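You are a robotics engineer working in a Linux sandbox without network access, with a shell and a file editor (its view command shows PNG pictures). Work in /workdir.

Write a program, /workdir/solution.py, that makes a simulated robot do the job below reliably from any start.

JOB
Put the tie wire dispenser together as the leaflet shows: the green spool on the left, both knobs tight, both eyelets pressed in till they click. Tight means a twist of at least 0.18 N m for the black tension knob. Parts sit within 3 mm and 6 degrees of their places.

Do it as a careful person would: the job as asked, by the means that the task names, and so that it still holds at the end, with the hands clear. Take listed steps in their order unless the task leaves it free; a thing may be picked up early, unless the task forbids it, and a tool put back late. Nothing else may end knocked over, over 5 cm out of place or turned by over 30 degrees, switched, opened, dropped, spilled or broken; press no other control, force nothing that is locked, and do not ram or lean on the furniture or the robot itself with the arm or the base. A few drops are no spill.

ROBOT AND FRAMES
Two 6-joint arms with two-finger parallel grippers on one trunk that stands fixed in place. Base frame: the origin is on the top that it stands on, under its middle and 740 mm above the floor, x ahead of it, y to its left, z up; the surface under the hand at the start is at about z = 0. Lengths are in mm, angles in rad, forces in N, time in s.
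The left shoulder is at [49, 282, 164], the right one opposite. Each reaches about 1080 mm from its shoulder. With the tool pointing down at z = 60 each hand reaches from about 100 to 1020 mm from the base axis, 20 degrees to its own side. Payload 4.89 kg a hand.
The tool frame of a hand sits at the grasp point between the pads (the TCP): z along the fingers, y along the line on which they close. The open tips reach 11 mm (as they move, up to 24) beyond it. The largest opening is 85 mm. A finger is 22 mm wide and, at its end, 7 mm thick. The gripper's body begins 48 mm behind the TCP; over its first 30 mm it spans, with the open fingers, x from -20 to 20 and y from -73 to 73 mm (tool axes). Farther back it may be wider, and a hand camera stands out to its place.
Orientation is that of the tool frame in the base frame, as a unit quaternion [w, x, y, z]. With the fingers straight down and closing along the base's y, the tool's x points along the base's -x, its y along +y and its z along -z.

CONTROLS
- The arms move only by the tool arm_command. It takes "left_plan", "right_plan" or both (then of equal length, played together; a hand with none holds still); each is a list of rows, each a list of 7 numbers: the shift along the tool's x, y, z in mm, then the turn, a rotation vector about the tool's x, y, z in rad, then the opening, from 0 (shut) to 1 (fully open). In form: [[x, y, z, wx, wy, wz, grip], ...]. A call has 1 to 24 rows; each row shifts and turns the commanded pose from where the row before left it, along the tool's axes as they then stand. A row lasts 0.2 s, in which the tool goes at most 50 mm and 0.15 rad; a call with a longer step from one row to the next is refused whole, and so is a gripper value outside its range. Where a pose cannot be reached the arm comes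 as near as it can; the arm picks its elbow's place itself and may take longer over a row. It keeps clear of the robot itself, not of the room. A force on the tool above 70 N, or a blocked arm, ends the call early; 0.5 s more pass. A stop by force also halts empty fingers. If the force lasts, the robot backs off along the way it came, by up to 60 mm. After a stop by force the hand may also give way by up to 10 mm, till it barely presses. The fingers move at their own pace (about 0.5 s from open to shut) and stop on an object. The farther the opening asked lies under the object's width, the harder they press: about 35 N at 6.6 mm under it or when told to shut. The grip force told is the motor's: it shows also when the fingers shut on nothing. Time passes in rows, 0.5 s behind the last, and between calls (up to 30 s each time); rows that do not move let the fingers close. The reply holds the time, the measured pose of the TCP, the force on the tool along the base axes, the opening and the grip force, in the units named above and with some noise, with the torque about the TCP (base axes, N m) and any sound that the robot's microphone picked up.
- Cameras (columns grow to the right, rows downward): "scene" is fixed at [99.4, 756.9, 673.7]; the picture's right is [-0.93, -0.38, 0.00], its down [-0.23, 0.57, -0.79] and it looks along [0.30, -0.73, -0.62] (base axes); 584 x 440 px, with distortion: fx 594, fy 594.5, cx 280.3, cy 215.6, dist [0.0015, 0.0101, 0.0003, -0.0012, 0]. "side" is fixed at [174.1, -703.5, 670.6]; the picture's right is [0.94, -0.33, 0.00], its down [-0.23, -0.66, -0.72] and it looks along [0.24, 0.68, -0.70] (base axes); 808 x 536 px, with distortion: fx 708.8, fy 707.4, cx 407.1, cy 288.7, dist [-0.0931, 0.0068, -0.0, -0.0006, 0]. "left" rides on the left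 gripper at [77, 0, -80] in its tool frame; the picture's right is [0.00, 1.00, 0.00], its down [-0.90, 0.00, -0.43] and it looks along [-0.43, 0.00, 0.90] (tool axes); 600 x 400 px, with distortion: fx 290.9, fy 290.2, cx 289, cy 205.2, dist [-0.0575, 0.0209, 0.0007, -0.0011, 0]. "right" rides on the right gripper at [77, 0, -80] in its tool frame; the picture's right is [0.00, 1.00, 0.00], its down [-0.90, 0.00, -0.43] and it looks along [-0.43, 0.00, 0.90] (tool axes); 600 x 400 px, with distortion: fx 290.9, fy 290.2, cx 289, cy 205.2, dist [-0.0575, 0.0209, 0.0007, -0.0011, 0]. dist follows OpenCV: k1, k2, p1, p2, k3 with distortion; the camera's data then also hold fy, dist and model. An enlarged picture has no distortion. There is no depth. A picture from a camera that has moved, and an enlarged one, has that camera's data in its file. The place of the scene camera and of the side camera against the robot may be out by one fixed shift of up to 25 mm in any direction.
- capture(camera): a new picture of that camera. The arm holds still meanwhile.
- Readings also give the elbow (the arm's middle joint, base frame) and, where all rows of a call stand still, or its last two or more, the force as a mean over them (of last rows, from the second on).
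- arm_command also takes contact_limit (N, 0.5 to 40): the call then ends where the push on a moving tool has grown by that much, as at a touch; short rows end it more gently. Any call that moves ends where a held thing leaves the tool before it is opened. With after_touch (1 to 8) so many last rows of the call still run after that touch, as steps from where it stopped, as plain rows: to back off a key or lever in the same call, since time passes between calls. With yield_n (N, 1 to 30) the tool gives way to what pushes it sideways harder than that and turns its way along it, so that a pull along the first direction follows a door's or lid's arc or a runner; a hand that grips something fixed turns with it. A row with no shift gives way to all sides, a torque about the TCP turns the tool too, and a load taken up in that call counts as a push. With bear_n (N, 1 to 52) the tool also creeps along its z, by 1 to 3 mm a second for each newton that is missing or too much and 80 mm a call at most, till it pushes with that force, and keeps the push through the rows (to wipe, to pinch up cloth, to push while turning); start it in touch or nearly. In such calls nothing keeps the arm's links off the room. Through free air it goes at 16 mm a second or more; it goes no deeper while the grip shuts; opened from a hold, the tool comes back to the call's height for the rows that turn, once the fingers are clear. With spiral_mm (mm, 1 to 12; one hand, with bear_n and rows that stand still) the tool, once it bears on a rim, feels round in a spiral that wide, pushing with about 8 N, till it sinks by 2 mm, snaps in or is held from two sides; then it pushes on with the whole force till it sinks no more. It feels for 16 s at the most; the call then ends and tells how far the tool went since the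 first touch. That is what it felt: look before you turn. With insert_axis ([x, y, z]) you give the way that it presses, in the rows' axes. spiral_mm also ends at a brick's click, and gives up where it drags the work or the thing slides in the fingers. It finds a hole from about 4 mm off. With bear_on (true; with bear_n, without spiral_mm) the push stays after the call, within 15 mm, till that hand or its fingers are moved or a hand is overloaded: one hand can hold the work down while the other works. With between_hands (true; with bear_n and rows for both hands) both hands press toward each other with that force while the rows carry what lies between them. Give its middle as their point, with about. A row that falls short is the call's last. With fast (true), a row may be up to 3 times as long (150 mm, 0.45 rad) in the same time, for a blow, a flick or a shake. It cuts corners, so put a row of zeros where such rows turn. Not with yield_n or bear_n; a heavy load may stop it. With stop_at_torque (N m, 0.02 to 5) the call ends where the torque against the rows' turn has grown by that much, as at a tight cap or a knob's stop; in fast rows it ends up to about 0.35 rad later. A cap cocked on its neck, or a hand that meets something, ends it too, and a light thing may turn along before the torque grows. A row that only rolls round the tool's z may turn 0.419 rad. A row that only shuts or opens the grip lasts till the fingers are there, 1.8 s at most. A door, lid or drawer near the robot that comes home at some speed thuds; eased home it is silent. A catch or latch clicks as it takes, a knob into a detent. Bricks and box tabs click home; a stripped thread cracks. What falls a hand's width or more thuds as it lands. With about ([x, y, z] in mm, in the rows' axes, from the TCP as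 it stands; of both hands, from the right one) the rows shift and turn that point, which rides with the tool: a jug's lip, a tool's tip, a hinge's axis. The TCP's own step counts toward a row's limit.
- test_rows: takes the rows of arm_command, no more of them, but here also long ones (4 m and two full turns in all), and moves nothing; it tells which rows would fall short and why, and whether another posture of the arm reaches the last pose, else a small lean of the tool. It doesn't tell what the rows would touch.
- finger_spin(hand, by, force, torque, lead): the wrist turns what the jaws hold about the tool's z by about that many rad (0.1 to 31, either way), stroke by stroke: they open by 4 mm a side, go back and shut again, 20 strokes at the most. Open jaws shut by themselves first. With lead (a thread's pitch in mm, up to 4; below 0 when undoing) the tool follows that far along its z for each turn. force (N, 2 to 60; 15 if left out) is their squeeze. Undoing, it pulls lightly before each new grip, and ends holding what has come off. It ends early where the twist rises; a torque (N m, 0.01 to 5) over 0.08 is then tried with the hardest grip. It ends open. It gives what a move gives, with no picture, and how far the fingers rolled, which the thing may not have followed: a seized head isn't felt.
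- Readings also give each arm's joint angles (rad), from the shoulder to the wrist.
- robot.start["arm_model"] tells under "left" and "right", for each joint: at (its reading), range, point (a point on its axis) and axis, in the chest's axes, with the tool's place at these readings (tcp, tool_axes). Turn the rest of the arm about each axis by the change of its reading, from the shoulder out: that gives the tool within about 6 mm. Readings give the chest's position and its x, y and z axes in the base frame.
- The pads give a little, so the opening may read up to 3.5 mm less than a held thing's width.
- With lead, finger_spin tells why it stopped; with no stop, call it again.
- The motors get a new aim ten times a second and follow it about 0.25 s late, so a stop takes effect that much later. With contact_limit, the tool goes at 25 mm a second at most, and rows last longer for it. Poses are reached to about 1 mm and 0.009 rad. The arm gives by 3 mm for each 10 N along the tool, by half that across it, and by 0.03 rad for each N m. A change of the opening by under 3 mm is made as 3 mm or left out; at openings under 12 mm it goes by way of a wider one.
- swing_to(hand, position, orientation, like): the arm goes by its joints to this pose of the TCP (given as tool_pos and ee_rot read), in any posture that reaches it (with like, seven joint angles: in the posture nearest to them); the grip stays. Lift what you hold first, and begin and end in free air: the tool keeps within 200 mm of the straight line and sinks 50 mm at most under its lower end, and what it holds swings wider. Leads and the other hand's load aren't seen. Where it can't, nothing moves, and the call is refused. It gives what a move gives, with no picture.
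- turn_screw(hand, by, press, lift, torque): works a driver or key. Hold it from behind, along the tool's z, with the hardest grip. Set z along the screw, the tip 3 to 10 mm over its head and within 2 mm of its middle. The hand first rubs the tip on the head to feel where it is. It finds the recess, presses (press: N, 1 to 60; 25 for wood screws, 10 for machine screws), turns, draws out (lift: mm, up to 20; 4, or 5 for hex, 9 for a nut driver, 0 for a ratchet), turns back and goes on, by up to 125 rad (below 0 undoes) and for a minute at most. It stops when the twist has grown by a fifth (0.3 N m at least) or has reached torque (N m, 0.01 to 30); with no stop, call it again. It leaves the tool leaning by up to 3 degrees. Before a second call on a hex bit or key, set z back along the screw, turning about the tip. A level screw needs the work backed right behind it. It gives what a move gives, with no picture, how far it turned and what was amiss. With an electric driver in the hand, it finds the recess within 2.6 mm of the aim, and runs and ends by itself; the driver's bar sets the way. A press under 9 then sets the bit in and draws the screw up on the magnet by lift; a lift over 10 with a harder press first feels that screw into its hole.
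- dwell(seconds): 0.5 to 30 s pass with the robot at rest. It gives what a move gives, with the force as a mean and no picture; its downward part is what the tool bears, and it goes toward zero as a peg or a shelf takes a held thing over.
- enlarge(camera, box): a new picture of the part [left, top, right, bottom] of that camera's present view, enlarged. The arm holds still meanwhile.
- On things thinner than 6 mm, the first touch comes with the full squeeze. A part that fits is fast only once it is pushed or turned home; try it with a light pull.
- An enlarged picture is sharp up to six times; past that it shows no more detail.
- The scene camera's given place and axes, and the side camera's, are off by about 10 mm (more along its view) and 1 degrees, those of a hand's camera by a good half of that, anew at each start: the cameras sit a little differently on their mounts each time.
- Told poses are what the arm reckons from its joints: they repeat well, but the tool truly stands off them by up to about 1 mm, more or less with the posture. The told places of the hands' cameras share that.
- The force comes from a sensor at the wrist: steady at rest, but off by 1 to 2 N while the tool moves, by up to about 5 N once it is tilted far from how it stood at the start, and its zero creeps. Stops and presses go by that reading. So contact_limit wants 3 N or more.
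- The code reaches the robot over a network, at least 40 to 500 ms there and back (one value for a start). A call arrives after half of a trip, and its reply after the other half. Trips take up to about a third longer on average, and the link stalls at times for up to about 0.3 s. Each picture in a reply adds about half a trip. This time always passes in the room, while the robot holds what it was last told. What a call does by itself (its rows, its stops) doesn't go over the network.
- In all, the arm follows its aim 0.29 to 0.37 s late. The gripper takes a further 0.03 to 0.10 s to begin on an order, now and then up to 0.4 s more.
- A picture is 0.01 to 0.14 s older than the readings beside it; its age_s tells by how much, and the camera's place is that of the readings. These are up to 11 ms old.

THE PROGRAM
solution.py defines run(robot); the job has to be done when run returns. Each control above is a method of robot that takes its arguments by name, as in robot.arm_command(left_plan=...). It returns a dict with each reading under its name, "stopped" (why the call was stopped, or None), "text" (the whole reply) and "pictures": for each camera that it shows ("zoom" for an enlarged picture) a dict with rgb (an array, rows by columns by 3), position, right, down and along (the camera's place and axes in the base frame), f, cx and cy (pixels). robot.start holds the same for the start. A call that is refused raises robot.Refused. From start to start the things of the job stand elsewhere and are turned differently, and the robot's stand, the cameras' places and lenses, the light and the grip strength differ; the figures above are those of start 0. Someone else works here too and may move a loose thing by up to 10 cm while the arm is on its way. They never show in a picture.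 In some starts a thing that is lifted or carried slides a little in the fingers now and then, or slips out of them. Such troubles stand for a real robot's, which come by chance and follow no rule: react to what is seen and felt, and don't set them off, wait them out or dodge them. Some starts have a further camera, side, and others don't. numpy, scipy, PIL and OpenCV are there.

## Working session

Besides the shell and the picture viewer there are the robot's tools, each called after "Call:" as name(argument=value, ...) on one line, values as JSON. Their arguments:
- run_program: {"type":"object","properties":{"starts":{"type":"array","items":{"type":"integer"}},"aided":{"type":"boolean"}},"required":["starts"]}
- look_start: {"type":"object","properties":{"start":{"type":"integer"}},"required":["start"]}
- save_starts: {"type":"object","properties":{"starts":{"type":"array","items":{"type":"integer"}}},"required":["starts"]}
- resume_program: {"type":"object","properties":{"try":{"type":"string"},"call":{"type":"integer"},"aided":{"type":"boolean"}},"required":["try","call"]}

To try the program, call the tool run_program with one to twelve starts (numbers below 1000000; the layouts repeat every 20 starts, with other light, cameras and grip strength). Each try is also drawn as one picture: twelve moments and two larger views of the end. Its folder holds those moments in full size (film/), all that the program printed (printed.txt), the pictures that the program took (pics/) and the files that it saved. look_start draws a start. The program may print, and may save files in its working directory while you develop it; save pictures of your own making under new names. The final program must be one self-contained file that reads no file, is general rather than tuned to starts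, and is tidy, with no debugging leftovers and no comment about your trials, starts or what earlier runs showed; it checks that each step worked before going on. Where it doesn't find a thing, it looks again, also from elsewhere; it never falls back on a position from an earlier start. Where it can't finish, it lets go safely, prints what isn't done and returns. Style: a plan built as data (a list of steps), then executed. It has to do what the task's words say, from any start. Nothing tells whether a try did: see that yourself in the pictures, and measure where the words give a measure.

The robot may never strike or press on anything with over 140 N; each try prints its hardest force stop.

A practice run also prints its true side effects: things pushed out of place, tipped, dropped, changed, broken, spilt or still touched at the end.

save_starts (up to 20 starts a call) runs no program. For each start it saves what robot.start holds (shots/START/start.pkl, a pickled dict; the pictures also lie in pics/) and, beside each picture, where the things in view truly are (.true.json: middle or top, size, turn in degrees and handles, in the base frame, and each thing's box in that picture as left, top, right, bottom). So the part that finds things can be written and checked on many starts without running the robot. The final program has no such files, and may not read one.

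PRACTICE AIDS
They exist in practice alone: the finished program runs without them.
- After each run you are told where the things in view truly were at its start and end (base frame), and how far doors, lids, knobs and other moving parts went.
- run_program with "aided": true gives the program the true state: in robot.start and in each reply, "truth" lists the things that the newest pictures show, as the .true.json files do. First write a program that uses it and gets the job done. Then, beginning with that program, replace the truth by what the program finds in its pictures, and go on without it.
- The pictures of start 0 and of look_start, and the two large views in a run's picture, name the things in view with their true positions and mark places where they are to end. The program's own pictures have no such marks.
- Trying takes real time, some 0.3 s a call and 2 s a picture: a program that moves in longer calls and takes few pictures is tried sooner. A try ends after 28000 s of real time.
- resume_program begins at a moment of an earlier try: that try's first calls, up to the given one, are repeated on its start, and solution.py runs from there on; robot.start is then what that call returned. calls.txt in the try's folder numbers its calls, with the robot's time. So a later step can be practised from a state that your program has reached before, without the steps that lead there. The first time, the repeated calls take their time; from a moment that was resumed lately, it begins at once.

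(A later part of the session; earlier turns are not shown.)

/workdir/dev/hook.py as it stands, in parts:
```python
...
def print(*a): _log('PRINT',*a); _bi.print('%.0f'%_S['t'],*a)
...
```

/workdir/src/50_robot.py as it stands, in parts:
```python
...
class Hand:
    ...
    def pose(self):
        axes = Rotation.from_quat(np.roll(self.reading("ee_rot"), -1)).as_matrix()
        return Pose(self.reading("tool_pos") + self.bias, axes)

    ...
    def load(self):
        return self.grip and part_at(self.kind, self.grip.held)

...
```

```bash
cd /workdir; cut -c1-330 runs/007_start3/log.txt | grep -v "^\[" | head -90 | tail -60; python - <<'E'
import pickle
D=pickle.load(open('runs/006_start0/D.pkl','rb')); print(type(D),len(D)); 
import numpy as np
np.set_printoptions(precision=2,suppress=True,linewidth=200)
for d in D[-40:]: print(d)
E
```

```text
spin 166.5 [352.5 127.8 130.9] z [  -2.42   13.2  -999.91] F [-1.0, -0.1, 0.5] T [0.02, -0.16, -0.01] w 47.5 0.1 None {'fingers rolled': 15.359, 'strokes': 6}
time: 166.5
left_tool_pos: [400.9, 379.7, 249.3]
left_ee_rot: [-0.001, 0.0, 1.0, -0.001]
left_ft_force: [0.7, 0.1, 0.0]
left_mean force: [0.76, 0.13, -0.05]
left_ft_torque: [-0.02, 0.14, 0.01]
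left_grip_width: 35.6
left_grip_force: 0.1
left_joint angles: [-0.284, -0.414, 0.0, 2.143, 1.728, 1.571, -0.284]
left_elbow: [-101.9, 364.9, 553.0]
right_tool_pos: [352.5, 127.8, 130.9]
right_ee_rot: [-0.006, 0.799, 0.601, 0.003]
right_ft_force: [-1.0, -0.1, 0.5]
right_mean force: [-0.68, 0.07, 0.32]
right_ft_torque: [0.02, -0.16, -0.01]
right_grip_width: 47.5
right_grip_force: 0.1
right_joint angles: [0.859, 0.382, 0.0, 1.682, 2.073, 1.559, 2.709]
right_elbow: [158.8, -295.0, 558.1]
chest position: [0.1, -0.2, 163.7]
chest axes: [[1.0, 0.0, 0.0], [0.0, 1.0, 0.0], [0.0, 0.0, 1.0]]
fingers rolled: 15.359
strokes: 6
spin 230.5 [352.3 127.6 129.3] z [  -2.82   10.4  -999.94] F [0.0, 0.3, -0.8] T [-0.03, 0.0, -0.01] w 47.5 0.1 None {'fingers rolled': 15.708, 'strokes': 6}
time: 230.5
left_tool_pos: [400.9, 379.7, 249.3]
left_ee_rot: [-0.001, 0.0, 1.0, -0.001]
left_ft_force: [0.7, 0.1, 0.0]
left_mean force: [0.75, 0.13, -0.05]
left_ft_torque: [-0.01, 0.13, 0.0]
left_grip_width: 35.6
left_grip_force: 0.0
left_joint angles: [-0.284, -0.414, 0.0, 2.142, 1.728, 1.571, -0.284]
left_elbow: [-101.9, 364.9, 553.0]
right_tool_pos: [352.3, 127.6, 129.3]
right_ee_rot: [-0.005, 0.799, 0.601, 0.002]
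right_ft_force: [0.0, 0.3, -0.8]
right_mean force: [-0.12, 0.35, -0.61]
right_ft_torque: [-0.03, 0.0, -0.01]
right_grip_width: 47.5
right_grip_force: 0.1
right_joint angles: [0.859, 0.386, 0.0, 1.682, 2.075, 1.562, 2.71]
right_elbow: [159.0, -294.1, 558.0]
chest position: [0.1, -0.2, 163.7]
chest axes: [[1.0, 0.0, 0.0], [0.0, 1.0, 0.0], [0.0, 0.0, 1.0]]
fingers rolled: 15.708
strokes: 6
spin 265.5 [352.3 127.6 128.8] z [  -8.64   11.72 -999.89] F [0.2, 0.5, 0.7] T [-0.09, 0.02, -0.01] w 47.2 0.0 the twist at the wrist rose to the torque asked for {'fingers rolled': 4.468, 'strokes': 4}
time: 265.5
left_tool_pos: [400.9, 379.7, 249.3]
left_ee_rot: [-0.001, 0.0, 1.0, -0.001]
left_ft_force: [0.7, 0.3, -0.1]
left_mean force: [0.76, 0.19, -0.09]
left_ft_torque: [-0.03, 0.15, -0.01]
left_grip_width: 35.6
left_grip_force: 0.2
left_joint angles: [-0.284, -0.414, 0.0, 2.143, 1.728, 1.571, -0.284]
left_elbow: [-101.9, 364.9, 553.0]
right_tool_pos: [352.3, 127.6, 128.8]
<class 'list'> 54
(array([0. , 0.6, 0. , 0. , 0. , 0. ]), 1, array([327.7, 192.5, 149.8]), array([0., 0., 0.]), 17.5, [0.312, -0.295, 0.0, 2.34, 2.044, 1.571, 0.312], {})
(array([0. , 0.6, 0. , 0. , 0. , 0. ]), 1, array([327.7, 192.4, 149.8]), array([0., 0., 0.]), 18.4, [0.312, -0.295, 0.0, 2.339, 2.044, 1.571, 0.312], {})
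(array([0. , 0.6, 0. , 0. , 0. , 0. ]), 1, array([327.5, 193.6, 149.6]), array([0., 0., 0.]), 19.4, [0.311, -0.298, 0.0, 2.342, 2.042, 1.571, 0.311], {})
(array([0. , 0.6, 0. , 0. , 0. , 0. ]), 1, array([328.3, 194.6, 149.4]), array([0., 0., 0.]), 20.2, [0.305, -0.298, 0.0, 2.342, 2.042, 1.571, 0.305], {})
(array([0. , 0.6, 0. , 0. , 0. , 0. ]), 1, array([328.3, 194.5, 149.5]), array([0., 0., 0.]), 21.1, [0.305, -0.298, 0.0, 2.342, 2.042, 1.571, 0.305], {})
(array([0., 0., 2., 0., 0., 0.]), 1, array([328.1, 194.8, 147.3]), array([0., 0., 0.]), 22.1, [0.305, -0.295, 0.0, 2.346, 2.049, 1.571, 0.305], {})
(array([0., 0., 2., 0., 0., 0.]), 1, array([328.2, 194.7, 146.4]), array([0., 0., 0.]), 22.9, [0.305, -0.293, 0.0, 2.349, 2.053, 1.571, 0.305], {})
(array([0., 0., 2., 0., 0., 0.]), 1, array([328.1, 194.8, 144.5]), array([0., 0., 0.]), 23.9, [0.305, -0.291, 0.0, 2.353, 2.059, 1.571, 0.305], {})
(array([0., 0., 2., 0., 0., 0.]), 1, array([328.3, 194.6, 142. ]), array([0., 0., 0.]), 24.8, [0.305, -0.288, 0.0, 2.356, 2.066, 1.571, 0.305], {})
(array([0., 0., 2., 0., 0., 0.]), 1, array([328.2, 194.8, 140.2]), array([0., 0., 0.]), 25.7, [0.305, -0.284, 0.0, 2.36, 2.073, 1.571, 0.305], {})
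(array([0., 0., 2., 0., 0., 0.]), 1, array([328.4, 194.6, 137.9]), array([0., 0., 0.]), 26.6, [0.305, -0.281, 0.0, 2.363, 2.082, 1.571, 0.305], {})
(array([0., 0., 2., 0., 0., 0.]), 1, array([328.4, 194.6, 136. ]), array([0., 0., 0.]), 27.5, [0.305, -0.278, 0.0, 2.367, 2.089, 1.571, 0.305], {})
(array([0., 0., 2., 0., 0., 0.]), 1, array([328.2, 194.8, 134. ]), array([0., 0., 0.]), 28.4, [0.305, -0.274, 0.0, 2.372, 2.096, 1.571, 0.305], {})
(array([0., 0., 2., 0., 0., 0.]), 1, array([328.2, 194.7, 131.8]), array([0., 0., 0.]), 29.3, [0.305, -0.271, 0.0, 2.375, 2.103, 1.571, 0.305], {})
(array([0., 0., 2., 0., 0., 0.]), 1, array([328.3, 194.7, 129.8]), array([0., 0., 0.]), 30.2, [0.305, -0.267, 0.0, 2.379, 2.11, 1.571, 0.305], {})
(array([ 0.,  0., 10.,  0.,  0.,  0.]), 1, array([328.4, 194.7, 120.1]), array([0., 0., 0.]), 31.1, [0.305, -0.248, 0.0, 2.396, 2.147, 1.571, 0.305], {})
(array([  0.,   0., -10.,   0.,   0.,   0.]), 1, array([327.9, 194.7, 129.3]), array([0., 0., 0.]), 32.0, [0.305, -0.267, 0.0, 2.381, 2.112, 1.571, 0.305], {})
(array([ 0.,  0., 10.,  0.,  0.,  0.]), 1, array([328.3, 194.8, 119.7]), array([0., 0., 0.]), 32.9, [0.305, -0.248, 0.0, 2.396, 2.147, 1.571, 0.305], {})
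(array([  0.,   0., -10.,   0.,   0.,   0.]), 1, array([328.1, 194.8, 129.3]), array([0., 0., 0.]), 33.8, [0.305, -0.267, 0.0, 2.381, 2.112, 1.571, 0.305], {})
(array([ 0.,  0., 10.,  0.,  0.,  0.]), 1, array([328.3, 194.6, 119.4]), array([0., 0., 0.]), 34.7, [0.305, -0.248, 0.0, 2.396, 2.147, 1.571, 0.305], {})
(array([  0.,   0., -10.,   0.,   0.,   0.]), 1, array([327.8, 194.8, 129.3]), array([0., 0., 0.]), 35.6, [0.305, -0.267, 0.0, 2.381, 2.112, 1.571, 0.305], {})
(array([ 0.,  0., 10.,  0.,  0.,  0.]), 1, array([328.3, 194.7, 119.7]), array([0., 0., 0.]), 36.5, [0.305, -0.248, 0.0, 2.396, 2.147, 1.571, 0.305], {})
(array([  0.,   0., -10.,   0.,   0.,   0.]), 1, array([328. , 194.9, 130.1]), array([0., 0., 0.]), 37.4, [0.305, -0.269, 0.0, 2.379, 2.11, 1.571, 0.305], {})
(array([ 0.,  0., 10.,  0.,  0.,  0.]), 1, array([328. , 194.8, 120.1]), array([0., 0., 0.]), 38.3, [0.305, -0.25, 0.0, 2.396, 2.145, 1.571, 0.305], {})
(array([  0.,   0., -10.,   0.,   0.,   0.]), 1, array([327.7, 195. , 129.7]), array([0., 0., 0.]), 39.2, [0.305, -0.269, 0.0, 2.381, 2.112, 1.571, 0.305], {})
(array([ 0.,  0., 12.,  0.,  0.,  0.]), 6, array([328.2, 194.7, 118.2]), array([0., 0., 0.]), 41.1, [0.305, -0.246, 0.0, 2.4, 2.154, 1.571, 0.305], {'contact_limit': 5})
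(array([  0.,   0., -12.,   0.,   0.,   0.]), 6, array([327.7, 194.9, 129.1]), array([0., 0., 0.]), 43.0, [0.305, -0.267, 0.0, 2.381, 2.112, 1.571, 0.305], {'contact_limit': 5})
(array([ 0.,  0., 12.,  0.,  0.,  0.]), 6, array([328.1, 194.8, 117.8]), array([0., 0., 0.]), 44.9, [0.305, -0.244, 0.0, 2.4, 2.154, 1.571, 0.305], {'contact_limit': 5})
(array([  0.,   0., -12.,   0.,   0.,   0.]), 6, array([327.8, 194.8, 129.6]), array([0., 0., 0.]), 46.8, [0.305, -0.267, 0.0, 2.381, 2.112, 1.571, 0.305], {'contact_limit': 5})
(array([ 0.,  0., 12.,  0.,  0.,  0.]), 6, array([328.4, 194.6, 118. ]), array([0., 0., 0.]), 48.7, [0.305, -0.244, 0.0, 2.4, 2.154, 1.571, 0.305], {'contact_limit': 5})
(array([  0.,   0., -12.,   0.,   0.,   0.]), 6, array([327.7, 194.8, 129.1]), array([0., 0., 0.]), 50.6, [0.305, -0.267, 0.0, 2.381, 2.112, 1.571, 0.305], {'contact_limit': 5})
(array([0., 0., 0., 0., 0., 0.]), 1, array([327.8, 194.8, 129.1]), array([0., 0., 0.]), 51.5, [0.305, -0.267, 0.0, 2.381, 2.112, 1.571, 0.305], {})
(array([0., 0., 0., 0., 0., 0.]), 1, array([328. , 194.7, 130.3]), array([ 0.01, -0.  ,  0.  ]), 52.4, [0.3, -0.274, 0.0, 2.384, 2.115, 1.564, 0.3], {})
(array([0., 0., 0., 0., 0., 0.]), 1, array([328. , 194.7, 130.3]), array([ 0.01, -0.  ,  0.  ]), 53.3, [0.3, -0.274, 0.0, 2.384, 2.114, 1.564, 0.3], {})
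(array([0., 0., 0., 0., 0., 0.]), 1, array([328. , 194.8, 130.3]), array([ 0.02, -0.01,  0.  ]), 54.2, [0.295, -0.279, 0.0, 2.389, 2.121, 1.557, 0.295], {})
(array([0., 0., 0., 0., 0., 0.]), 1, array([327.9, 194.8, 130.3]), array([ 0.02, -0.01,  0.  ]), 55.1, [0.295, -0.279, 0.0, 2.389, 2.121, 1.557, 0.295], {})
(array([0., 0., 0., 0., 0., 0.]), 1, array([328. , 194.8, 130.2]), array([ 0.03, -0.  ,  0.  ]), 56.0, [0.286, -0.281, 0.0, 2.391, 2.119, 1.546, 0.286], {})
(array([0, 0, 0, 0, 0, 0]), 3, array([327.8, 194.9, 130.1]), array([ 0.03, -0.  ,  0.  ]), 57.3, [0.286, -0.283, 0.0, 2.391, 2.119, 1.546, 0.286], {})
(array([0, 0, 0, 0, 0, 0]), 3, array([327.8, 194.9, 130.1]), array([ 0.03, -0.  ,  0.  ]), 58.6, [0.286, -0.283, 0.0, 2.391, 2.119, 1.546, 0.286], {})
(array([0, 0, 0, 0, 0, 0]), 3, array([327.8, 194.9, 130.1]), array([ 0.03, -0.  ,  0.  ]), 59.9, [0.286, -0.283, 0.0, 2.391, 2.119, 1.546, 0.286], {})
```

```bash
cd /workdir; grep -n -E "^(turn|tight|stroke|slow|fine|k)" runs/007_start3/log.txt runs/005_start0/printed.txt | cut -c1-200 | tail -24; grep -n "stop_at_torque" dev/e*.py | cut -c1-220
```

```text
runs/007_start3/log.txt:30:turn 105.0 [352.8 127.8 134.2] z [  -5.38    1.74 -999.98] F [-0.8, 2.8, 3.9] T [-0.24, -0.08, 0.03] w 32.1 38.0 None 
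runs/007_start3/log.txt:54:strokes: 6
runs/007_start3/log.txt:79:strokes: 6
runs/007_start3/log.txt:104:strokes: 4
dev/e3.py:36:    r=b.call('arm_command',right_plan=[[0,0,0,0,0,0.3,b.grip[h]]]*8,bear_n=6,stop_at_torque=0.15); b.show(h,'turn')
dev/e5.py:63:                r=roll(5.6,24,dz=0,bear_n=5,stop_at_torque=0.1) if i<2 else roll(5.6,24,dz=5.6/6.283*1.25,stop_at_torque=0.1); b.show(h,'turn'); print(r['right_joint angles']); tr(r,'knob')
dev/e5.py:73:            r=b.call('arm_command',right_plan=[[0,0,0,0,0,0.3,b.grip[h]]]*8,bear_n=6,stop_at_torque=0.15); b.show(h,'turn')
```

```bash
cd /workdir; sed -n 55,72p dev/e5.py | cut -c1-260; ls -la runs/00*/log.txt runs/00*/*.txt | awk '{print $5,$9}' | sort -u | head -30; python - <<'E'
import pickle,glob
for f in sorted(glob.glob('runs/00[5-9]*/log.pkl')+glob.glob('runs/010*/log.pkl')):
    L=pickle.load(open(f,'rb')); print(f,len(L), list(L[0].keys()) if L and isinstance(L[0],dict) else None)
E
```

```text
        if abs(F[0]-325)<1:
            b.go(h,[S[0],S[1],180],down()); q6=b.last['right_joint angles'][-1]; print('q6',q6)
            def roll(a,grip,dz=0,step=.41,**k):
                n=int(np.ceil(abs(a)/step)); r=b.call('arm_command',right_plan=[[0,0,dz/n,0,0,a/n,grip/85]]*n,**k); return r
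            roll(-2.8-q6,24); b.show(h,'wound'); print(b.last['right_joint angles'])
            R=b.pose(h)[1]; yaw=np.arctan2(-R[0,1],R[1,1])
            put(h,S,yaw,109+4+3+tip(32),109+3+tip(32)-4,5)
            for i in range(8):
                r=roll(5.6,24,dz=0,bear_n=5,stop_at_torque=0.1) if i<2 else roll(5.6,24,dz=5.6/6.283*1.25,stop_at_torque=0.1); b.show(h,'turn'); print(r['right_joint angles']); tr(r,'knob')
                if r['stopped']: break
                b.setgrip(h,42); roll(-2.8-b.last['right_joint angles'][-1],42); b.setgrip(h,24); b.show(h,'regrip')
            b.setgrip(h,42); roll(-2.0-b.last['right_joint angles'][-1],42); b.setgrip(h,10); b.show(h,'regrip')
            for i in range(24):
                r=b.call('arm_command',right_plan=[[0,0,0,0,0,.06,10/85]]+[[0,0,0,0,0,0,10/85]]*2); print(r['right_joint angles'][-1],r['right_ft_torque'],r['right_ft_force'],r['right_grip_width'],[t['yaw'] for t in r.get('truth',[]) if 'knob' in t['name']],r.
                if abs(r['right_ft_torque'][2])>.9: break
            print(r['text'])
        else:
            put(h,S,0,109+4+3+tip(32),109+3+tip(32)-4,5)
0 runs/006_start0/printed.txt
0 runs/007_start3/printed.txt
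0 runs/008_start20/printed.txt
0 runs/008_start22/printed.txt
0 runs/008_start27/printed.txt
0 runs/008_start29/printed.txt
0 runs/008_start31/printed.txt
0 runs/008_start34/printed.txt
0 runs/009_start10/printed.txt
0 runs/009_start19/printed.txt
0 runs/009_start3/printed.txt
0 runs/009_start6/printed.txt
10349 runs/009_start6/log.txt
116 runs/002_start0/calls.txt
12665 runs/007_start3/log.txt
152 runs/003_start0/calls.txt
152 runs/004_start0/calls.txt
1553 runs/009_start3/calls.txt
1583 runs/005_start0/calls.txt
1636 runs/002_start0/printed.txt
1736 runs/009_start10/calls.txt
1754 runs/009_start19/calls.txt
1897 runs/008_start29/calls.txt
1897 runs/008_start31/calls.txt
1903 runs/008_start22/calls.txt
1910 runs/008_start20/calls.txt
1910 runs/008_start34/calls.txt
1925 runs/008_start27/calls.txt
2532 runs/007_start3/calls.txt
2727 runs/009_start6/calls.txt
runs/005_start0/log.pkl 35 ['tag', 'hand', 'p', 'R', 'w', 'pic', 'truth', 'q']
runs/006_start0/log.pkl 34 ['tag', 'hand', 'p', 'R', 'w', 'pic', 'truth', 'q']
runs/007_start3/log.pkl 18 ['tag', 'hand', 'p', 'R', 'w', 'pic', 'truth', 'q']
runs/008_start20/log.pkl 38 ['tag', 'hand', 'p', 'R', 'w', 'pic', 'q']
runs/008_start22/log.pkl 38 ['tag', 'hand', 'p', 'R', 'w', 'pic', 'q']
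runs/008_start27/log.pkl 38 ['tag', 'hand', 'p', 'R', 'w', 'pic', 'q']
runs/008_start29/log.pkl 38 ['tag', 'hand', 'p', 'R', 'w', 'pic', 'q']
runs/008_start31/log.pkl 38 ['tag', 'hand', 'p', 'R', 'w', 'pic', 'q']
runs/008_start34/log.pkl 38 ['tag', 'hand', 'p', 'R', 'w', 'pic', 'q']
runs/009_start10/log.pkl 0 None
runs/009_start19/log.pkl 6 ['tag', 'hand', 'p', 'R', 'w', 'pic', 'truth', 'q']
runs/009_start3/log.pkl 6 ['tag', 'hand', 'p', 'R', 'w', 'pic', 'truth', 'q']
runs/009_start6/log.pkl 0 None
```

```bash
cd /workdir; grep -E "^-?[0-9.]+ \[" runs/009_start6/log.txt | cut -c1-110 | head -26; awk '/stop_at_torque.: 0.26/{print $0}' runs/014_start0/log.txt | cut -c1-140 | head -6;  awk '/stop_at_torque.: 0.26/{print $0}' runs/014_start4/log.txt | cut -c1-140 | head -6
```

```text
-1.953 [0.05, 0.0, 0.16] [0.1, -0.1, -0.2] 31.6 [-174.0, -123.0] None
-1.894 [-0.01, 0.03, 0.22] [0.2, 0.1, -0.1] 31.6 [-178.0, -123.0] None
-1.836 [-0.03, 0.07, 0.22] [0.4, 0.3, -0.1] 31.6 [179.0, -123.0] None
-1.772 [-0.04, 0.05, 0.23] [0.4, 0.1, -0.2] 31.6 [175.0, -123.0] None
-1.717 [0.0, 0.07, 0.24] [0.4, 0.0, -0.4] 31.6 [172.0, -123.0] None
-1.66 [-0.02, 0.02, 0.39] [0.2, 0.0, -0.3] 31.6 [172.0, -123.0] None
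-1.599 [-0.03, 0.02, 0.34] [0.1, 0.3, 0.0] 31.6 [172.0, -123.0] None
-1.531 [-0.11, 0.11, 0.22] [0.8, 0.3, -0.2] 31.6 [172.0, -123.0] None
-1.471 [0.01, 0.1, 0.18] [0.4, -0.3, 0.5] 31.2 [172.0, -123.0] None
-1.419 [-0.01, 0.06, 0.41] [0.7, 0.5, -0.3] 30.8 [172.0, -123.0] None
-1.36 [0.03, 0.02, 0.67] [0.4, 0.0, -0.3] 31.2 [172.0, -123.0] None
-1.306 [0.04, -0.07, 0.57] [-0.2, -0.3, 0.6] 31.2 [172.0, -123.0] None
-1.243 [-0.13, 0.11, 0.47] [1.2, 0.0, 0.2] 31.6 [172.0, -123.0] None
-1.178 [-0.02, 0.08, 0.44] [0.3, 0.2, 0.4] 31.6 [172.0, -123.0] None
-1.115 [0.0, 0.06, 0.35] [0.7, 0.6, 0.3] 31.6 [172.0, -123.0] None
-1.054 [-0.05, 0.09, 0.27] [0.7, 0.4, 0.2] 31.6 [172.0, -123.0] None
-0.997 [-0.01, 0.08, 0.2] [0.8, 0.0, 0.1] 31.6 [172.0, -123.0] None
-0.932 [-0.05, 0.06, 0.17] [0.9, -1.8, 0.3] 31.2 [172.0, -123.0] None
-0.881 [0.01, 0.01, 0.47] [0.3, 1.2, -0.5] 30.8 [172.0, -123.0] None
-0.824 [-0.04, 0.11, 0.58] [0.9, 0.3, 0.2] 31.2 [172.0, -123.0] None
-0.764 [-0.03, 0.04, 0.54] [0.5, 0.1, 0.1] 31.6 [172.0, -123.0] None
-0.703 [-0.03, -0.03, 0.47] [0.6, 0.3, 0.1] 31.6 [172.0, -123.0] None
-0.641 [0.02, 0.05, 0.39] [0.8, -0.1, -0.3] 31.6 [172.0, -123.0] None
-0.578 [-0.07, -0.04, 0.33] [-0.7, -1.2, 0.1] 31.6 [172.0, -123.0] None
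 405.1   c288 R 24 {'stop_at_torque': 0.26} [403.9  78.8 132.7] F [-0.5  0.5  0.8] Tz -0.190 w 31.5 g 34.5 j6 -2.54  stopped in row 9 (right
 409.2   c291 R 24 {'stop_at_torque': 0.26} [403.3  79.  132.9] F [-0.8 -0.5  0.6] Tz -0.170 w 31.5 g 34.9 j6 -2.79  stopped in row 4 (right
 413.3   c294 R 24 {'stop_at_torque': 0.26} [404.4  79.4 133. ] F [ 0.1 -0.3  1.1] Tz -0.140 w 31.5 g 33.9 j6 -2.78  stopped in row 4 (right
 418.4   c297 R 24 {'stop_at_torque': 0.26} [403.8  79.  133.2] F [ 1.  -0.9  0.8] Tz -0.190 w 31.2 g 34.5 j6 -2.66  stopped in row 6 (right
 422.4   c300 R 24 {'stop_at_torque': 0.26} [403.3  79.  133.3] F [-0.6 -0.1  1.2] Tz -0.160 w 31.5 g 34.3 j6 -2.78  stopped in row 4 (right
 426.6   c303 R 24 {'stop_at_torque': 0.26} [404.3  79.2 133.2] F [0.2 0.1 1.2] Tz -0.210 w 31.5 g 34.3 j6 -2.76  stopped in row 4 (right ha
 595.9   c408 R 24 {'stop_at_torque': 0.26} [352.8  28.4 131.9] F [ 0.4 -1.4 -1.3] Tz -0.160 w 31.9 g 30.9 j6 -2.60  stopped in row 7 (right
 600.2   c411 R 24 {'stop_at_torque': 0.26} [353.   28.4 132.1] F [-0.4 -1.4 -0.5] Tz -0.210 w 30.8 g 30.5 j6 -2.78  stopped in row 4 (right
 604.6   c414 R 24 {'stop_at_torque': 0.26} [352.9  28.7 132.6] F [-0.1 -1.2 -1.2] Tz -0.260 w 30.8 g 31.0 j6 -2.77  stopped in row 4 (right
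 609.0   c417 R 24 {'stop_at_torque': 0.26} [352.5  28.7 132.4] F [ 0.1 -1.  -0.4] Tz -0.250 w 30.8 g 30.8 j6 -2.77  stopped in row 4 (right
 613.4   c420 R 24 {'stop_at_torque': 0.26} [352.5  28.8 132.4] F [ 0.1 -0.7 -1.4] Tz -0.270 w 30.8 g 30.7 j6 -2.77  stopped in row 4 (right
 618.0   c423 R 24 {'stop_at_torque': 0.26} [352.6  28.8 132.5] F [-1.  -0.8  0.2] Tz -0.250 w 30.8 g 30.5 j6 -2.77  stopped in row 4 (right
```

```bash
cd /workdir; cat > dev/lg.sh <<'E'
#!/bin/sh
# usage: lg.sh run t0 t1
awk -v a=$2 -v b=$3 '$1+0>=a && $1+0<=b' runs/$1/log.txt | grep -v -E "> (travel|measure_load|measure_dispenser|carry|plan_fetch|pick_up|fetch|let_go)|< (measure_disp|carry|pick_up|fetch|measure_load)" | sed -E 's/stopped in row ([0-9]+) \([a-z]+ hand\): /STOP\1 /; s/the commanded pose.*//; s/the force on the tool changed.*/touch/; s/ +/ /g; s/\[ /[/g; s/ z\[-?0\. -?0\. 1\. ?\]//g; s/contact_limit/CL/; s/Tz -?0\.0[0-4]0 //' | cut -c1-${4:-200}
E
chmod +x dev/lg.sh; dev/lg.sh 014_start4 85 215
```

```text
 87.4 c81 L 9 [244.8 400.1 350.9] F [0.3 0.4 0.1] w 85.1 g 0.0 j6 -0.46 
 90.3 c83 R 9 [244.7 -440.9 350.6] F [0.8 0. 0.3] w 85.1 g 0.1 j6 -0.61 
 90.3 #029 recognise <green spool [382. 434.5 22. ]> -> None 0.3s
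 90.3 #030 recognise <green spool [40. -285.5 22. ]> -> None 0.3s
 90.3 #031 recognise <green spool [169. 662.5 22. ]> -> None 0.2s
 90.3 #032 recognise <green spool [167.5 209.5 22. ]> -> None 0.4s
 90.3 #033 recognise <green spool [112. -596. 22.]> -> None 0.3s
 90.3 #034 recognise <green spool [478. -317. 22.]> -> None 0.3s
 90.3 #035 recognise <green spool [206.5 -200. 22. ]> -> None 0.4s
 90.3 #036 recognise <green spool [40. 299.5 22. ]> -> None 0.3s
 90.3 > overlook 3
 99.0 c97 L 6 [424.9 360.1 386.4] F [-0.1 1.1 0. ] Tz 0.060 w 85.1 g 0.1 j6 -0.15 
 101.3 c99 R 6 [424.2 -400.6 385.4] F [0.1 -0.1 0. ] w 85.1 g 0.1 j6 -0.24 
 101.3 #037 recognise <green spool [227.5 -587. 22. ]> -> None 0.3s
 101.3 #038 recognise <green spool [377.5 431.5 22. ]> -> None 0.3s
 101.3 #039 recognise <green spool [481. 7. 22.]> -> None 0.4s
 101.3 #040 recognise <green spool [145. -329. 22.]> -> None 0.3s
 101.3 #041 recognise <green spool [107.5 296.5 22. ]> -> None 0.4s
 101.3 #042 recognise <green spool [479.5 -318.5 22. ]> -> None 0.3s
 101.3 #043 recognise <green spool [365.5 -369.5 22. ]> -> None 0.3s
 101.3 #044 recognise <green spool [659.5 -237.5 22. ]> -> None 0.3s
 101.3 #045 recognise <green spool [178. -54.5 22. ]> -> None 0.4s
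 101.3 #046 recognise <green spool [181. 16. 22.]> -> None 0.4s
 101.3 > place <seat brake pad +48>
 101.3 > inspect left <brake pad [191.2 372.8 19.4]>
 111.5 c115 R 6 [370. -560.3 400.2] F [0.4 -0.2 -0.6] w 85.1 g 0.1 j6 -0.83 
 114.7 c117 L 10 [244. 343.1 118. ] F [0.5 1.9 -0.3] Tz 0.130 w 85.1 g 0.1 j6 -0.36 
 114.7 #047 recognise <brake pad [191.2 372.8 19.4]> -> <brake pad [189.4 373.6 17.8]> m 0.97 err [0.4 -0.4 -1.2] tilt 0/0 0.2s
 120.3 c120 L 19 [188.6 272.3 194.9] F [0.6 0.4 -0.3] w 85.1 g 0.0 j6 2.01 
 120.3 #048 recognise <brake pad [189.4 373.6 17.8]> -> <brake pad [189.4 373.6 17.3]> m 0.97 0.93 err [0.4 -0.4 -1.7] tilt 0/0 0.6s
 120.3 < inspect <brake pad [189.4 372.6 18.4]>
 120.3 < plan_fetch <pick left <top tau -30 held [8.5 0. 20.2] z[-0.5 0. -0.866]> open 60 <goal [352.1 27.9 33.6]> cost 3.1>
 120.3 > grasp left <brake pad [189.4 372.6 18.4]> <top tau -30 held [8.5 0. 20.2] z[-0.5 0. -0.866]> 60 <brake pad [189.4 372.6 18.4]>
 127.6 c123 L 16 [220.3 368.6 92.7] F [-0.3 1.5 -0.1] Tz 0.080 w 60.4 g 0.1 j6 2.81 
 127.6 #049 refit <brake pad [189.4 372.6 18.4]> -> <brake pad [191.5 372.9 18.4]> m 0.82 err [2.5 -1.1 -0.6] tilt 0/0 0.0s
 129.1 c125 L 2 [204.8 371.1 60.5] F [-0.4 1.6 0. ] Tz 0.080 w 60.4 g 0.0 j6 2.78 
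 131.1 c126 L 6 {'CL': 6.0} [193.5 372.9 41.3] F [-0.2 1.4 -0.2] Tz 0.060 w 60.4 g 0.1 j6 2.77 
 132.3 c127 L 1 [193.5 372.9 41.3] F [-0.1 1.1 -0.1] Tz 0.050 w 41.6 g 25.5 j6 2.77 
 134.3 c128 L 6 {'CL': 6.5} [193.3 372.6 65.6] F [-0.3 1.2 -1. ] w 41.6 g 25.7 j6 2.77 
 134.3 > put_in left <seat brake pad +48>
 134.3 > hover left <goal [352.1 27.9 33.6]>
 140.8 c130 L 24 [373.1 212.2 214.8] F [-0.2 0.3 -0.7] w 41.6 g 25.9 j6 1.05 
 145.1 c131 L 17 [370.9 8.8 151.1] F [-1.2 -0.5 0.8] Tz 0.150 w 41.6 g 25.7 j6 -0.14 
 145.1 < hover <placing [352.1 27.9 33.6] drop 3>
 145.1 #050 fit_held <brake pad [373.8 6.4 128.8] z[-0.002 -0.001 1. ]> -> <brake pad [373.7 6.8 128.3] z[0.011 -0.013 1. ]> m 0.76 err [-1.3 0.8 -0.7] tilt 1/0 0.2s
 145.1 #051 refit <thing [324.9 -21. 12.6]> -> <thing [326. -22.1 12.3]> m 0.76 0.2s
 147.2 c134 L 2 [349.7 28. 151. ] F [-1.2 -0.3 0.8] Tz 0.120 w 41.6 g 26.1 j6 -0.15 
 148.2 c135 L 1 [349.6 27.7 138.3] F [-0.7 -0.4 1. ] Tz 0.110 w 41.6 g 25.9 j6 -0.15 
 149.9 c136 L 18 {'CL': 5.5} [349.6 28.8 125.7] F [-1.9 0.1 0.2] Tz 0.150 w 40.9 g 29.0 j6 -0.15 STOP5 touch
 151.9 c137 L 6 {'CL': 6.5} [350.3 27.8 148.9] F [-1.1 -0.3 0.4] Tz 0.120 w 40.9 g 29.1 j6 -0.15 
 151.9 > hover left <goal [352.1 27.9 33.6]>
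 154.0 c139 L 4 [371.2 8.7 151.7] F [-1.4 -0.4 1.4] Tz 0.160 w 40.9 g 28.8 j6 -0.14 
 154.0 < hover <placing [352.1 27.9 33.6] drop 0>
 154.0 #052 fit_held <brake pad [374.4 6.5 128.9] z[-0.004 0.004 1. ]> -> <brake pad [372. 7.7 130.2] z[0.144 -0.141 0.98 ]> m 0.74 err [-3. 1.7 0.2] tilt 12/11 0.2s
 154.0 > hover left <goal [352.1 27.9 33.6]>
 156.7 c142 L 4 [373.9 15.1 150.1] F [-1.3 -0.9 1.1] Tz 0.200 w 40.9 g 28.8 j6 0.14 
 156.7 < hover <placing [352.1 27.9 33.6] drop 0>
 156.7 #053 fit_held <brake pad [378.4 12. 129. ] z[0.003 0.002 1. ]> -> <brake pad [378.4 12.1 129. ] z[-0.002 0.006 1. ]> m 0.75 err [-3.6 1.1 -0. ] tilt 0/2 0.2s
 156.7 #054 refit <thing [326. -22.1 12.3]> -> <thing [326.7 -22.3 12.2]> m 0.76 0.1s
 158.8 c145 L 2 [349.7 28.4 149.8] F [-1. -0.4 0.9] Tz 0.160 w 40.9 g 28.9 j6 0.14 
 159.8 c146 L 1 [349.5 29.1 137.1] F [-1.2 -0.6 1. ] Tz 0.190 w 40.9 g 28.8 j6 0.14 
 161.1 c147 L 19 {'CL': 5.5} [350. 28.9 134.1] F [-1.3 -0.9 0.8] Tz 0.190 w 40.9 g 28.5 j6 0.14 STOP3 touch
 170.1 c148 L 2 {'bear_n': 9, 'spiral_mm': 3, 'insert_axis': [0.6719004323826797, -0.005472414129286498, 0.7405756977920084]} [346.6 30.6 123. ] F [-1.1 0. 2.6] Tz 0.130 w 40.5 g 28.6 j6 0.15 STOP2 it
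 172.1 c149 L 6 {'CL': 6.5} [346.6 30.7 146.6] F [-0.8 -0.7 1.1] Tz 0.170 w 40.5 g 28.9 j6 0.15 
 172.1 > hover left <goal [352.1 27.9 33.6]>
 174.3 c151 L 4 [374.2 14.8 149.6] F [-0.7 -0.6 1.5] Tz 0.180 w 40.5 g 28.5 j6 0.13 
 174.3 < hover <placing [352.1 27.9 33.6] drop 0>
 174.3 #055 fit_held <brake pad [378.6 12. 128.4] z[0.002 -0.003 1. ]> -> <brake pad [381.2 11.1 132.7] z[-0.076 0.042 0.996]> m 0.68 err [0.2 -0.9 1.7] tilt 5/30 0.2s
 174.3 #056 refit <thing [326.7 -22.3 12.2]> -> <thing [326.7 -21.9 12.2]> m 0.76 0.1s
 176.4 c154 L 2 [348.4 29.4 149.5] F [-1.1 -1. 0.9] Tz 0.180 w 40.5 g 29.3 j6 0.15 
 177.4 c155 L 1 [348.3 29. 133.4] F [-1. -0.7 1.3] Tz 0.160 w 40.5 g 29.2 j6 0.15 
 178.9 c156 L 19 {'CL': 5.5} [348.3 29.3 124.7] F [-0.9 -0.6 1.6] Tz 0.130 w 40.5 g 28.3 j6 0.15 STOP4 touch
 189.6 c157 L 2 {'bear_n': 9, 'spiral_mm': 3, 'insert_axis': [0.6006421478673146, -0.005515596697330603, 0.7994426767178415]} [345.7 30.9 114.2] F [-1.1 -0.7 1.5] Tz 0.170 w 40.5 g 28.9 j6 0.13 STOP2 
 191.8 c158 L 7 {'CL': 6.5} [345.9 30.7 143.3] F [-1.3 -0.5 0.5] Tz 0.150 w 40.5 g 29.0 j6 0.13 
 191.8 ! Mishap the brake pad doesn't go in
 191.8 ! Mishap the brake pad doesn't go in
 191.8 PRINT left brake pad: the brake pad doesn't go in
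 191.8 > recover
 193.6 c159 L 5 [345.7 30.8 200.2] F [-1.2 -0.9 0.5] Tz 0.170 w 40.5 g 28.7 j6 0.13 
 194.6 c160 R 1 [369.8 -560.7 400.1] F [0.2 -0.2 -0.9] w 85.1 g 0.1 j6 -0.83 
 194.6 > set_down left <goal [364.4 259.9 19. ]>
 194.6 > hover left <goal [364.4 259.9 19. ]>
 198.9 c162 L 14 [358.6 257. 52.3] F [1. 0. 0.2] Tz 0.050 w 40.5 g 28.7 j6 1.23 
 198.9 < hover <placing [364.4 259.9 19. ] drop 6>
 198.9 #057 fit_held <brake pad [363.8 260.5 35. ] z[-0.035 -0.016 0.999]> -> <brake pad [362.9 259.7 36.1] z[0.142 0.154 0.978]> m 0.86 err [-1.1 -2.3 1.1] tilt 12/20 0.2s
 201.1 c164 L 6 {'CL': 5} [358.5 255.5 38.4] F [1.3 -0.3 1.2] w 40.5 g 28.9 j6 1.30 STOP5 touch
 202.3 c165 L 1 [358.5 255.6 39.4] F [0.6 0.1 0.5] w 52.8 g 0.0 j6 1.30 
 203.9 c166 L 4 [358.7 255.4 78.5] F [1.1 0.4 -0.1] w 52.8 g 0.1 j6 1.30 
 203.9 > place <seat brake pad +48>
 203.9 > inspect left <brake pad [364.1 259.6 22.8] z[0.05 0.069 0.996]>
 206.4 c168 L 6 [341.1 222.2 131.4] F [0.2 0.2 -0.3] w 85.1 g 0.0 j6 1.44 
 206.4 #058 recognise <brake pad [364.1 259.6 22.8]> -> <brake pad [365.4 261.2 17.2]> m 0.93 err [0.4 -0.8 -1.8] tilt 0/0 0.3s
 210.2 c171 L 10 [372.7 248. 133.1] F [0. 0. 0.1] w 85.1 g 0.1 j6 2.22 
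 210.2 #059 recognise <brake pad [365.4 261.2 17.2]> -> <brake pad [365.4 260.9 17.3]> m 0.93 0.96 err [0.4 -1.1 -1.7] tilt 0/0 0.6s
 210.2 < inspect <brake pad [365.7 260.4 18.4]>
 210.2 < plan_fetch <pick left <top tau 0 held [0. 0. 19.2] z[0. 0. -1.]> open 60 <goal [352.1 27.9 33.6]> cost 0.2>
 210.2 > grasp left <brake pad [365.7 260.4 18.4]> <top tau 0 held [0. 0. 19.2] z[0. 0. -1.]> 60 <brake pad [365.7 260.4 18.4]>
```

```bash
cd /workdir; cat dev/mont.py | head -20; cat > dev/m.py <<'E'
import sys,cv2,numpy as np
d=sys.argv[1]; ims=[cv2.resize(cv2.imread(f'runs/{d}/v{int(n):03d}.jpg'),(600,400)) for n in sys.argv[2:]]
c=2 if len(ims)<=4 else 3
while len(ims)%c: ims.append(np.zeros_like(ims[0]))
im=np.vstack([np.hstack(ims[i:i+c]) for i in range(0,len(ims),c)])
if c==3: im=cv2.resize(im,None,fx=.75,fy=.75,interpolation=cv2.INTER_AREA)
cv2.imwrite('v/m.jpg',im,[1,88])
E
python dev/m.py 014_start4 49 50 51 53; grep -E "calibrate|green spool" runs/014_start4/log.txt | cut -c1-230 | grep -v "None" | head
```

```text
import sys,cv2,numpy as np
def mont(files,out,cols=2,w=600,rot=False,label=True):
    ims=[]
    for f in files:
        im=cv2.imread(f) if isinstance(f,str) else f
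        if rot: im=im[::-1,::-1]
        im=cv2.resize(im,(w,int(im.shape[0]*w/im.shape[1])),interpolation=cv2.INTER_AREA if im.shape[1]>w else cv2.INTER_CUBIC)
        if label and isinstance(f,str): cv2.putText(im,'/'.join(f.split('/')[-3:]).replace('pics/',''),(3,12),0,0.4,(0,255,255),1)
        ims.append(im)
    h=max(i.shape[0] for i in ims)
    rows=(len(ims)+cols-1)//cols
    o=np.zeros((rows*h,cols*w,3),np.uint8)
    for k,i in enumerate(ims): o[k//cols*h:k//cols*h+i.shape[0],k%cols*w:k%cols*w+w]=i
    cv2.imwrite(out,o)
if __name__=='__main__':
    a=sys.argv[1:]
    mont(a[4:],a[0],int(a[1]),int(a[2]),a[3]=='1')
  25.4    #001 calibrate <thing [323.9 -14.8   6.6] z[ 0. -0.  1.]> -> <thing [324.9 -21.   12.6] z[ 0. -0.  1.]> m 0.78 0.77 0.64 0.80  [-2.8 -2.1 -5.5] z[-0.005  0.007  1.   ] 1.0s
  48.2    #002 calibrate <thing [323.9 -14.8   6.6] z[ 0. -0.  1.]> -> <thing [324.8 -19.4  13.5] z[ 0. -0.  1.]> m 0.77 0.77 0.69 0.79  [-2.1  4.1  1.5] z[0.008 0.008 1.   ] 0.9s
 287.1  > place <seat green spool +48>
 287.1   > fetch <seat green spool +48>
 287.1    > search [green spool]
 294.0     #076 recognise <green spool [437.5 298.   22. ] z[0. 0. 1.]> -> <green spool [442.7 296.8  43.4] z[-0. -0.  1.]> m 0.78 err [-1.4 -1.2  4.4] tilt 0/0  0.4s
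 294.0    > inspect left <green spool [442.7 296.8  43.4] z[-0. -0.  1.]>
 307.2     #078 recognise <green spool [442.7 296.8  43.4] z[0. 0. 1.]> -> <green spool [444.  296.7  38.5] z[0. 0. 1.]> m 0.89 0.76 err [-0.  -1.3 -0.5] tilt 0/0  0.9s
 307.2    < inspect <green spool [443.4 296.7  39.2] z[0. 0. 1.]>
 307.2    > pick_up <green spool [443.4 296.7  39.2] z[0. 0. 1.]> <seat green spool +48> <goal [352.1  27.9  63.1]> left
```

View /workdir/v/m.jpg

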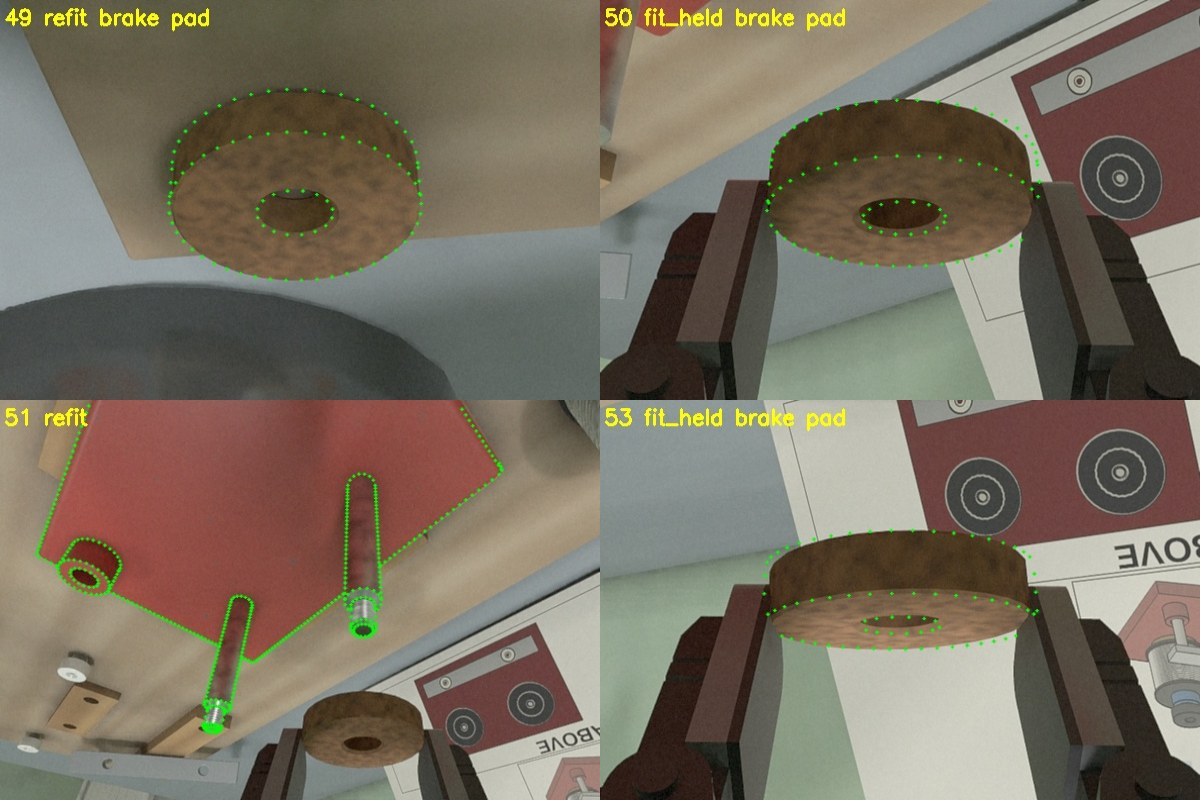

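```bash
cd /workdir; grep -h calibrate runs/01[1-4]*/log.txt | sed -E 's/z\[[^]]*\]//g; s/ +/ /g' | cut -c1-130; grep -h "dispenser foot" -A3 shots/*/pics/000_scene.true.json | head -0; python - <<'E'
import json,glob
for s in range(20):
    for f in glob.glob(f'/workdir/shots/{s}/pics/*.true.json'):
        L=[t for t in json.load(open(f))['things'] if 'foot' in t['name'] or 'board' in t['name']]
        if L: print(s,[t['centre'][2] for t in L],end='; '); break
E
```

```text
 29.4 #001 calibrate <thing [375.1 28.9 20.7] > -> <thing [375.7 30.2 15. ] > m 0.78 0.70 0.69 0.76 [ 2.3 -2.7 5.9] 1.0s
 55.7 #002 calibrate <thing [375.1 28.9 20.7] > -> <thing [374.8 30.5 15.3] > m 0.70 0.70 0.72 0.72 [ 3.5 7.3 -8.4] 1.0s
 31.6 #001 calibrate <thing [378.7 28.9 21.1] > -> <thing [374.4 29.8 16.1] > m 0.78 0.73 0.69 0.78 [-0.3 -5. 3.2] 1.0s
 58.2 #002 calibrate <thing [378.7 28.9 21.1] > -> <thing [375. 30.4 15.5] > m 0.77 0.78 0.73 0.76 [3.4 2.9 2.8] 1.0s
 34.9 #001 calibrate <thing [328.5 84.5 18.4] > -> <thing [324.8 79.2 14.5] > m 0.77 0.73 0.74 0.74 [-3.4 -2.4 3.6] 1.0s
 63.9 #002 calibrate <thing [328.5 84.5 18.4] > -> <thing [325.5 80.3 15. ] > m 0.74 0.75 0.75 0.74 [ 2.1 4.6 -3.1] 1.0s
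 23.6 #001 calibrate <thing [373. 29.8 17.6] > -> <thing [374.1 30.9 14.6] > m 0.78 0.77 0.73 0.81 [ 1.4 -2.6 2.3] 0.9s
 44.8 #002 calibrate <thing [373. 29.8 17.6] > -> <thing [375. 29.8 14.4] > m 0.76 0.79 0.77 0.77 [-0.9 5.5 4.5] 1.0s
 23.2 #001 calibrate <thing [374.9 28.3 19.8] > -> <thing [375.8 30.3 15.1] > m 0.75 0.71 0.70 0.74 [ 1.7 -2.6 5.4] 1.0s
 44.4 #002 calibrate <thing [374.9 28.3 19.8] > -> <thing [374.9 30.6 15.2] > m 0.73 0.72 0.72 0.73 [ 4.8 7.3 -8. ] 1.0s
 24.3 #001 calibrate <thing [365.7 32.3 18. ] > -> <thing [373.9 29.2 14.4] > m 0.76 0.73 0.75 0.79 [-2.7 7. 4.5] 1.1s
 46.1 #002 calibrate <thing [365.7 32.3 18. ] > -> <thing [375.7 28.8 14.4] > m 0.77 0.77 0.64 0.76 [ 0.9 -0. -1.9] 1.0s
 24.9 #001 calibrate <thing [378.6 29.1 21.3] > -> <thing [374.2 29.7 15.8] > m 0.77 0.75 0.69 0.77 [ 1. -5.1 3.4] 1.0s
 46.4 #002 calibrate <thing [378.6 29.1 21.3] > -> <thing [375. 30.2 15.2] > m 0.74 0.76 0.73 0.75 [3.6 2.8 3. ] 0.9s
 32.9 #001 calibrate <thing [324.1 -90.4 19.7] > -> <thing [324.6 -70.2 14.6] > m 0.76 0.82 0.75 0.73 [ 5.7 3.1 12.9] 0.9s
 59.5 #002 calibrate <thing [324.1 -90.4 19.7] > -> <thing [324.5 -70.1 15.9] > m 0.71 0.76 0.72 0.79 [-1.4 2.3 1.7] 1.0s
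 23.8 #001 calibrate <thing [362. 30.4 12.6] > -> <thing [373.3 30.3 14. ] > m 0.82 0.78 0.72 0.83 [-1.3 2.2 -3.8] 1.0s
 45.0 #002 calibrate <thing [362. 30.4 12.6] > -> <thing [373.9 30.1 12.8] > m 0.78 0.79 0.62 0.73 [5.7 1.2 0.4] 1.1s
 23.4 #001 calibrate <thing [373. 29.8 17.6] > -> <thing [374.1 31. 13.9] > m 0.78 0.77 0.72 0.77 [ 1.7 -2.7 2.8] 1.0s
 44.8 #002 calibrate <thing [373. 29.8 17.6] > -> <thing [375. 30. 14.3] > m 0.78 0.78 0.75 0.77 [-1.1 5.7 4.9] 0.9s
 23.1 #001 calibrate <thing [374.9 28.6 20.2] > -> <thing [375.8 30.2 15.1] > m 0.78 0.71 0.69 0.76 [ 2.6 -2.8 5.6] 1.0s
 44.1 #002 calibrate <thing [374.9 28.6 20.2] > -> <thing [374.7 30.6 15.7] > m 0.73 0.70 0.72 0.71 [ 3.8 8.1 -8.5] 0.9s
 25.4 #001 calibrate <thing [323.9 -14.8 6.6] > -> <thing [324.9 -21. 12.6] > m 0.78 0.77 0.64 0.80 [-2.8 -2.1 -5.5] 1.0s
 48.2 #002 calibrate <thing [323.9 -14.8 6.6] > -> <thing [324.8 -19.4 13.5] > m 0.77 0.77 0.69 0.79 [-2.1 4.1 1.5] 0.9s
0 [62.0, 14.0]; 1 [62.0, 14.0]; 2 [62.0, 14.0]; 3 [62.0, 14.0]; 4 [62.0, 14.0]; 5 [62.0, 14.0]; 6 [62.0, 14.0]; 7 [62.0, 14.0]; 8 [62.0, 14.0]; 10 [62.0, 14.0]; 11 [62.0, 14.0]; 12 [62.0, 14.0]; 13 [62.0, 14.0]; 14 [62.0, 14.0]; 16 [62.0, 14.0]; 17 [62.0, 14.0]; 18 [62.0]; 19 [62.0, 14.0]; 
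```

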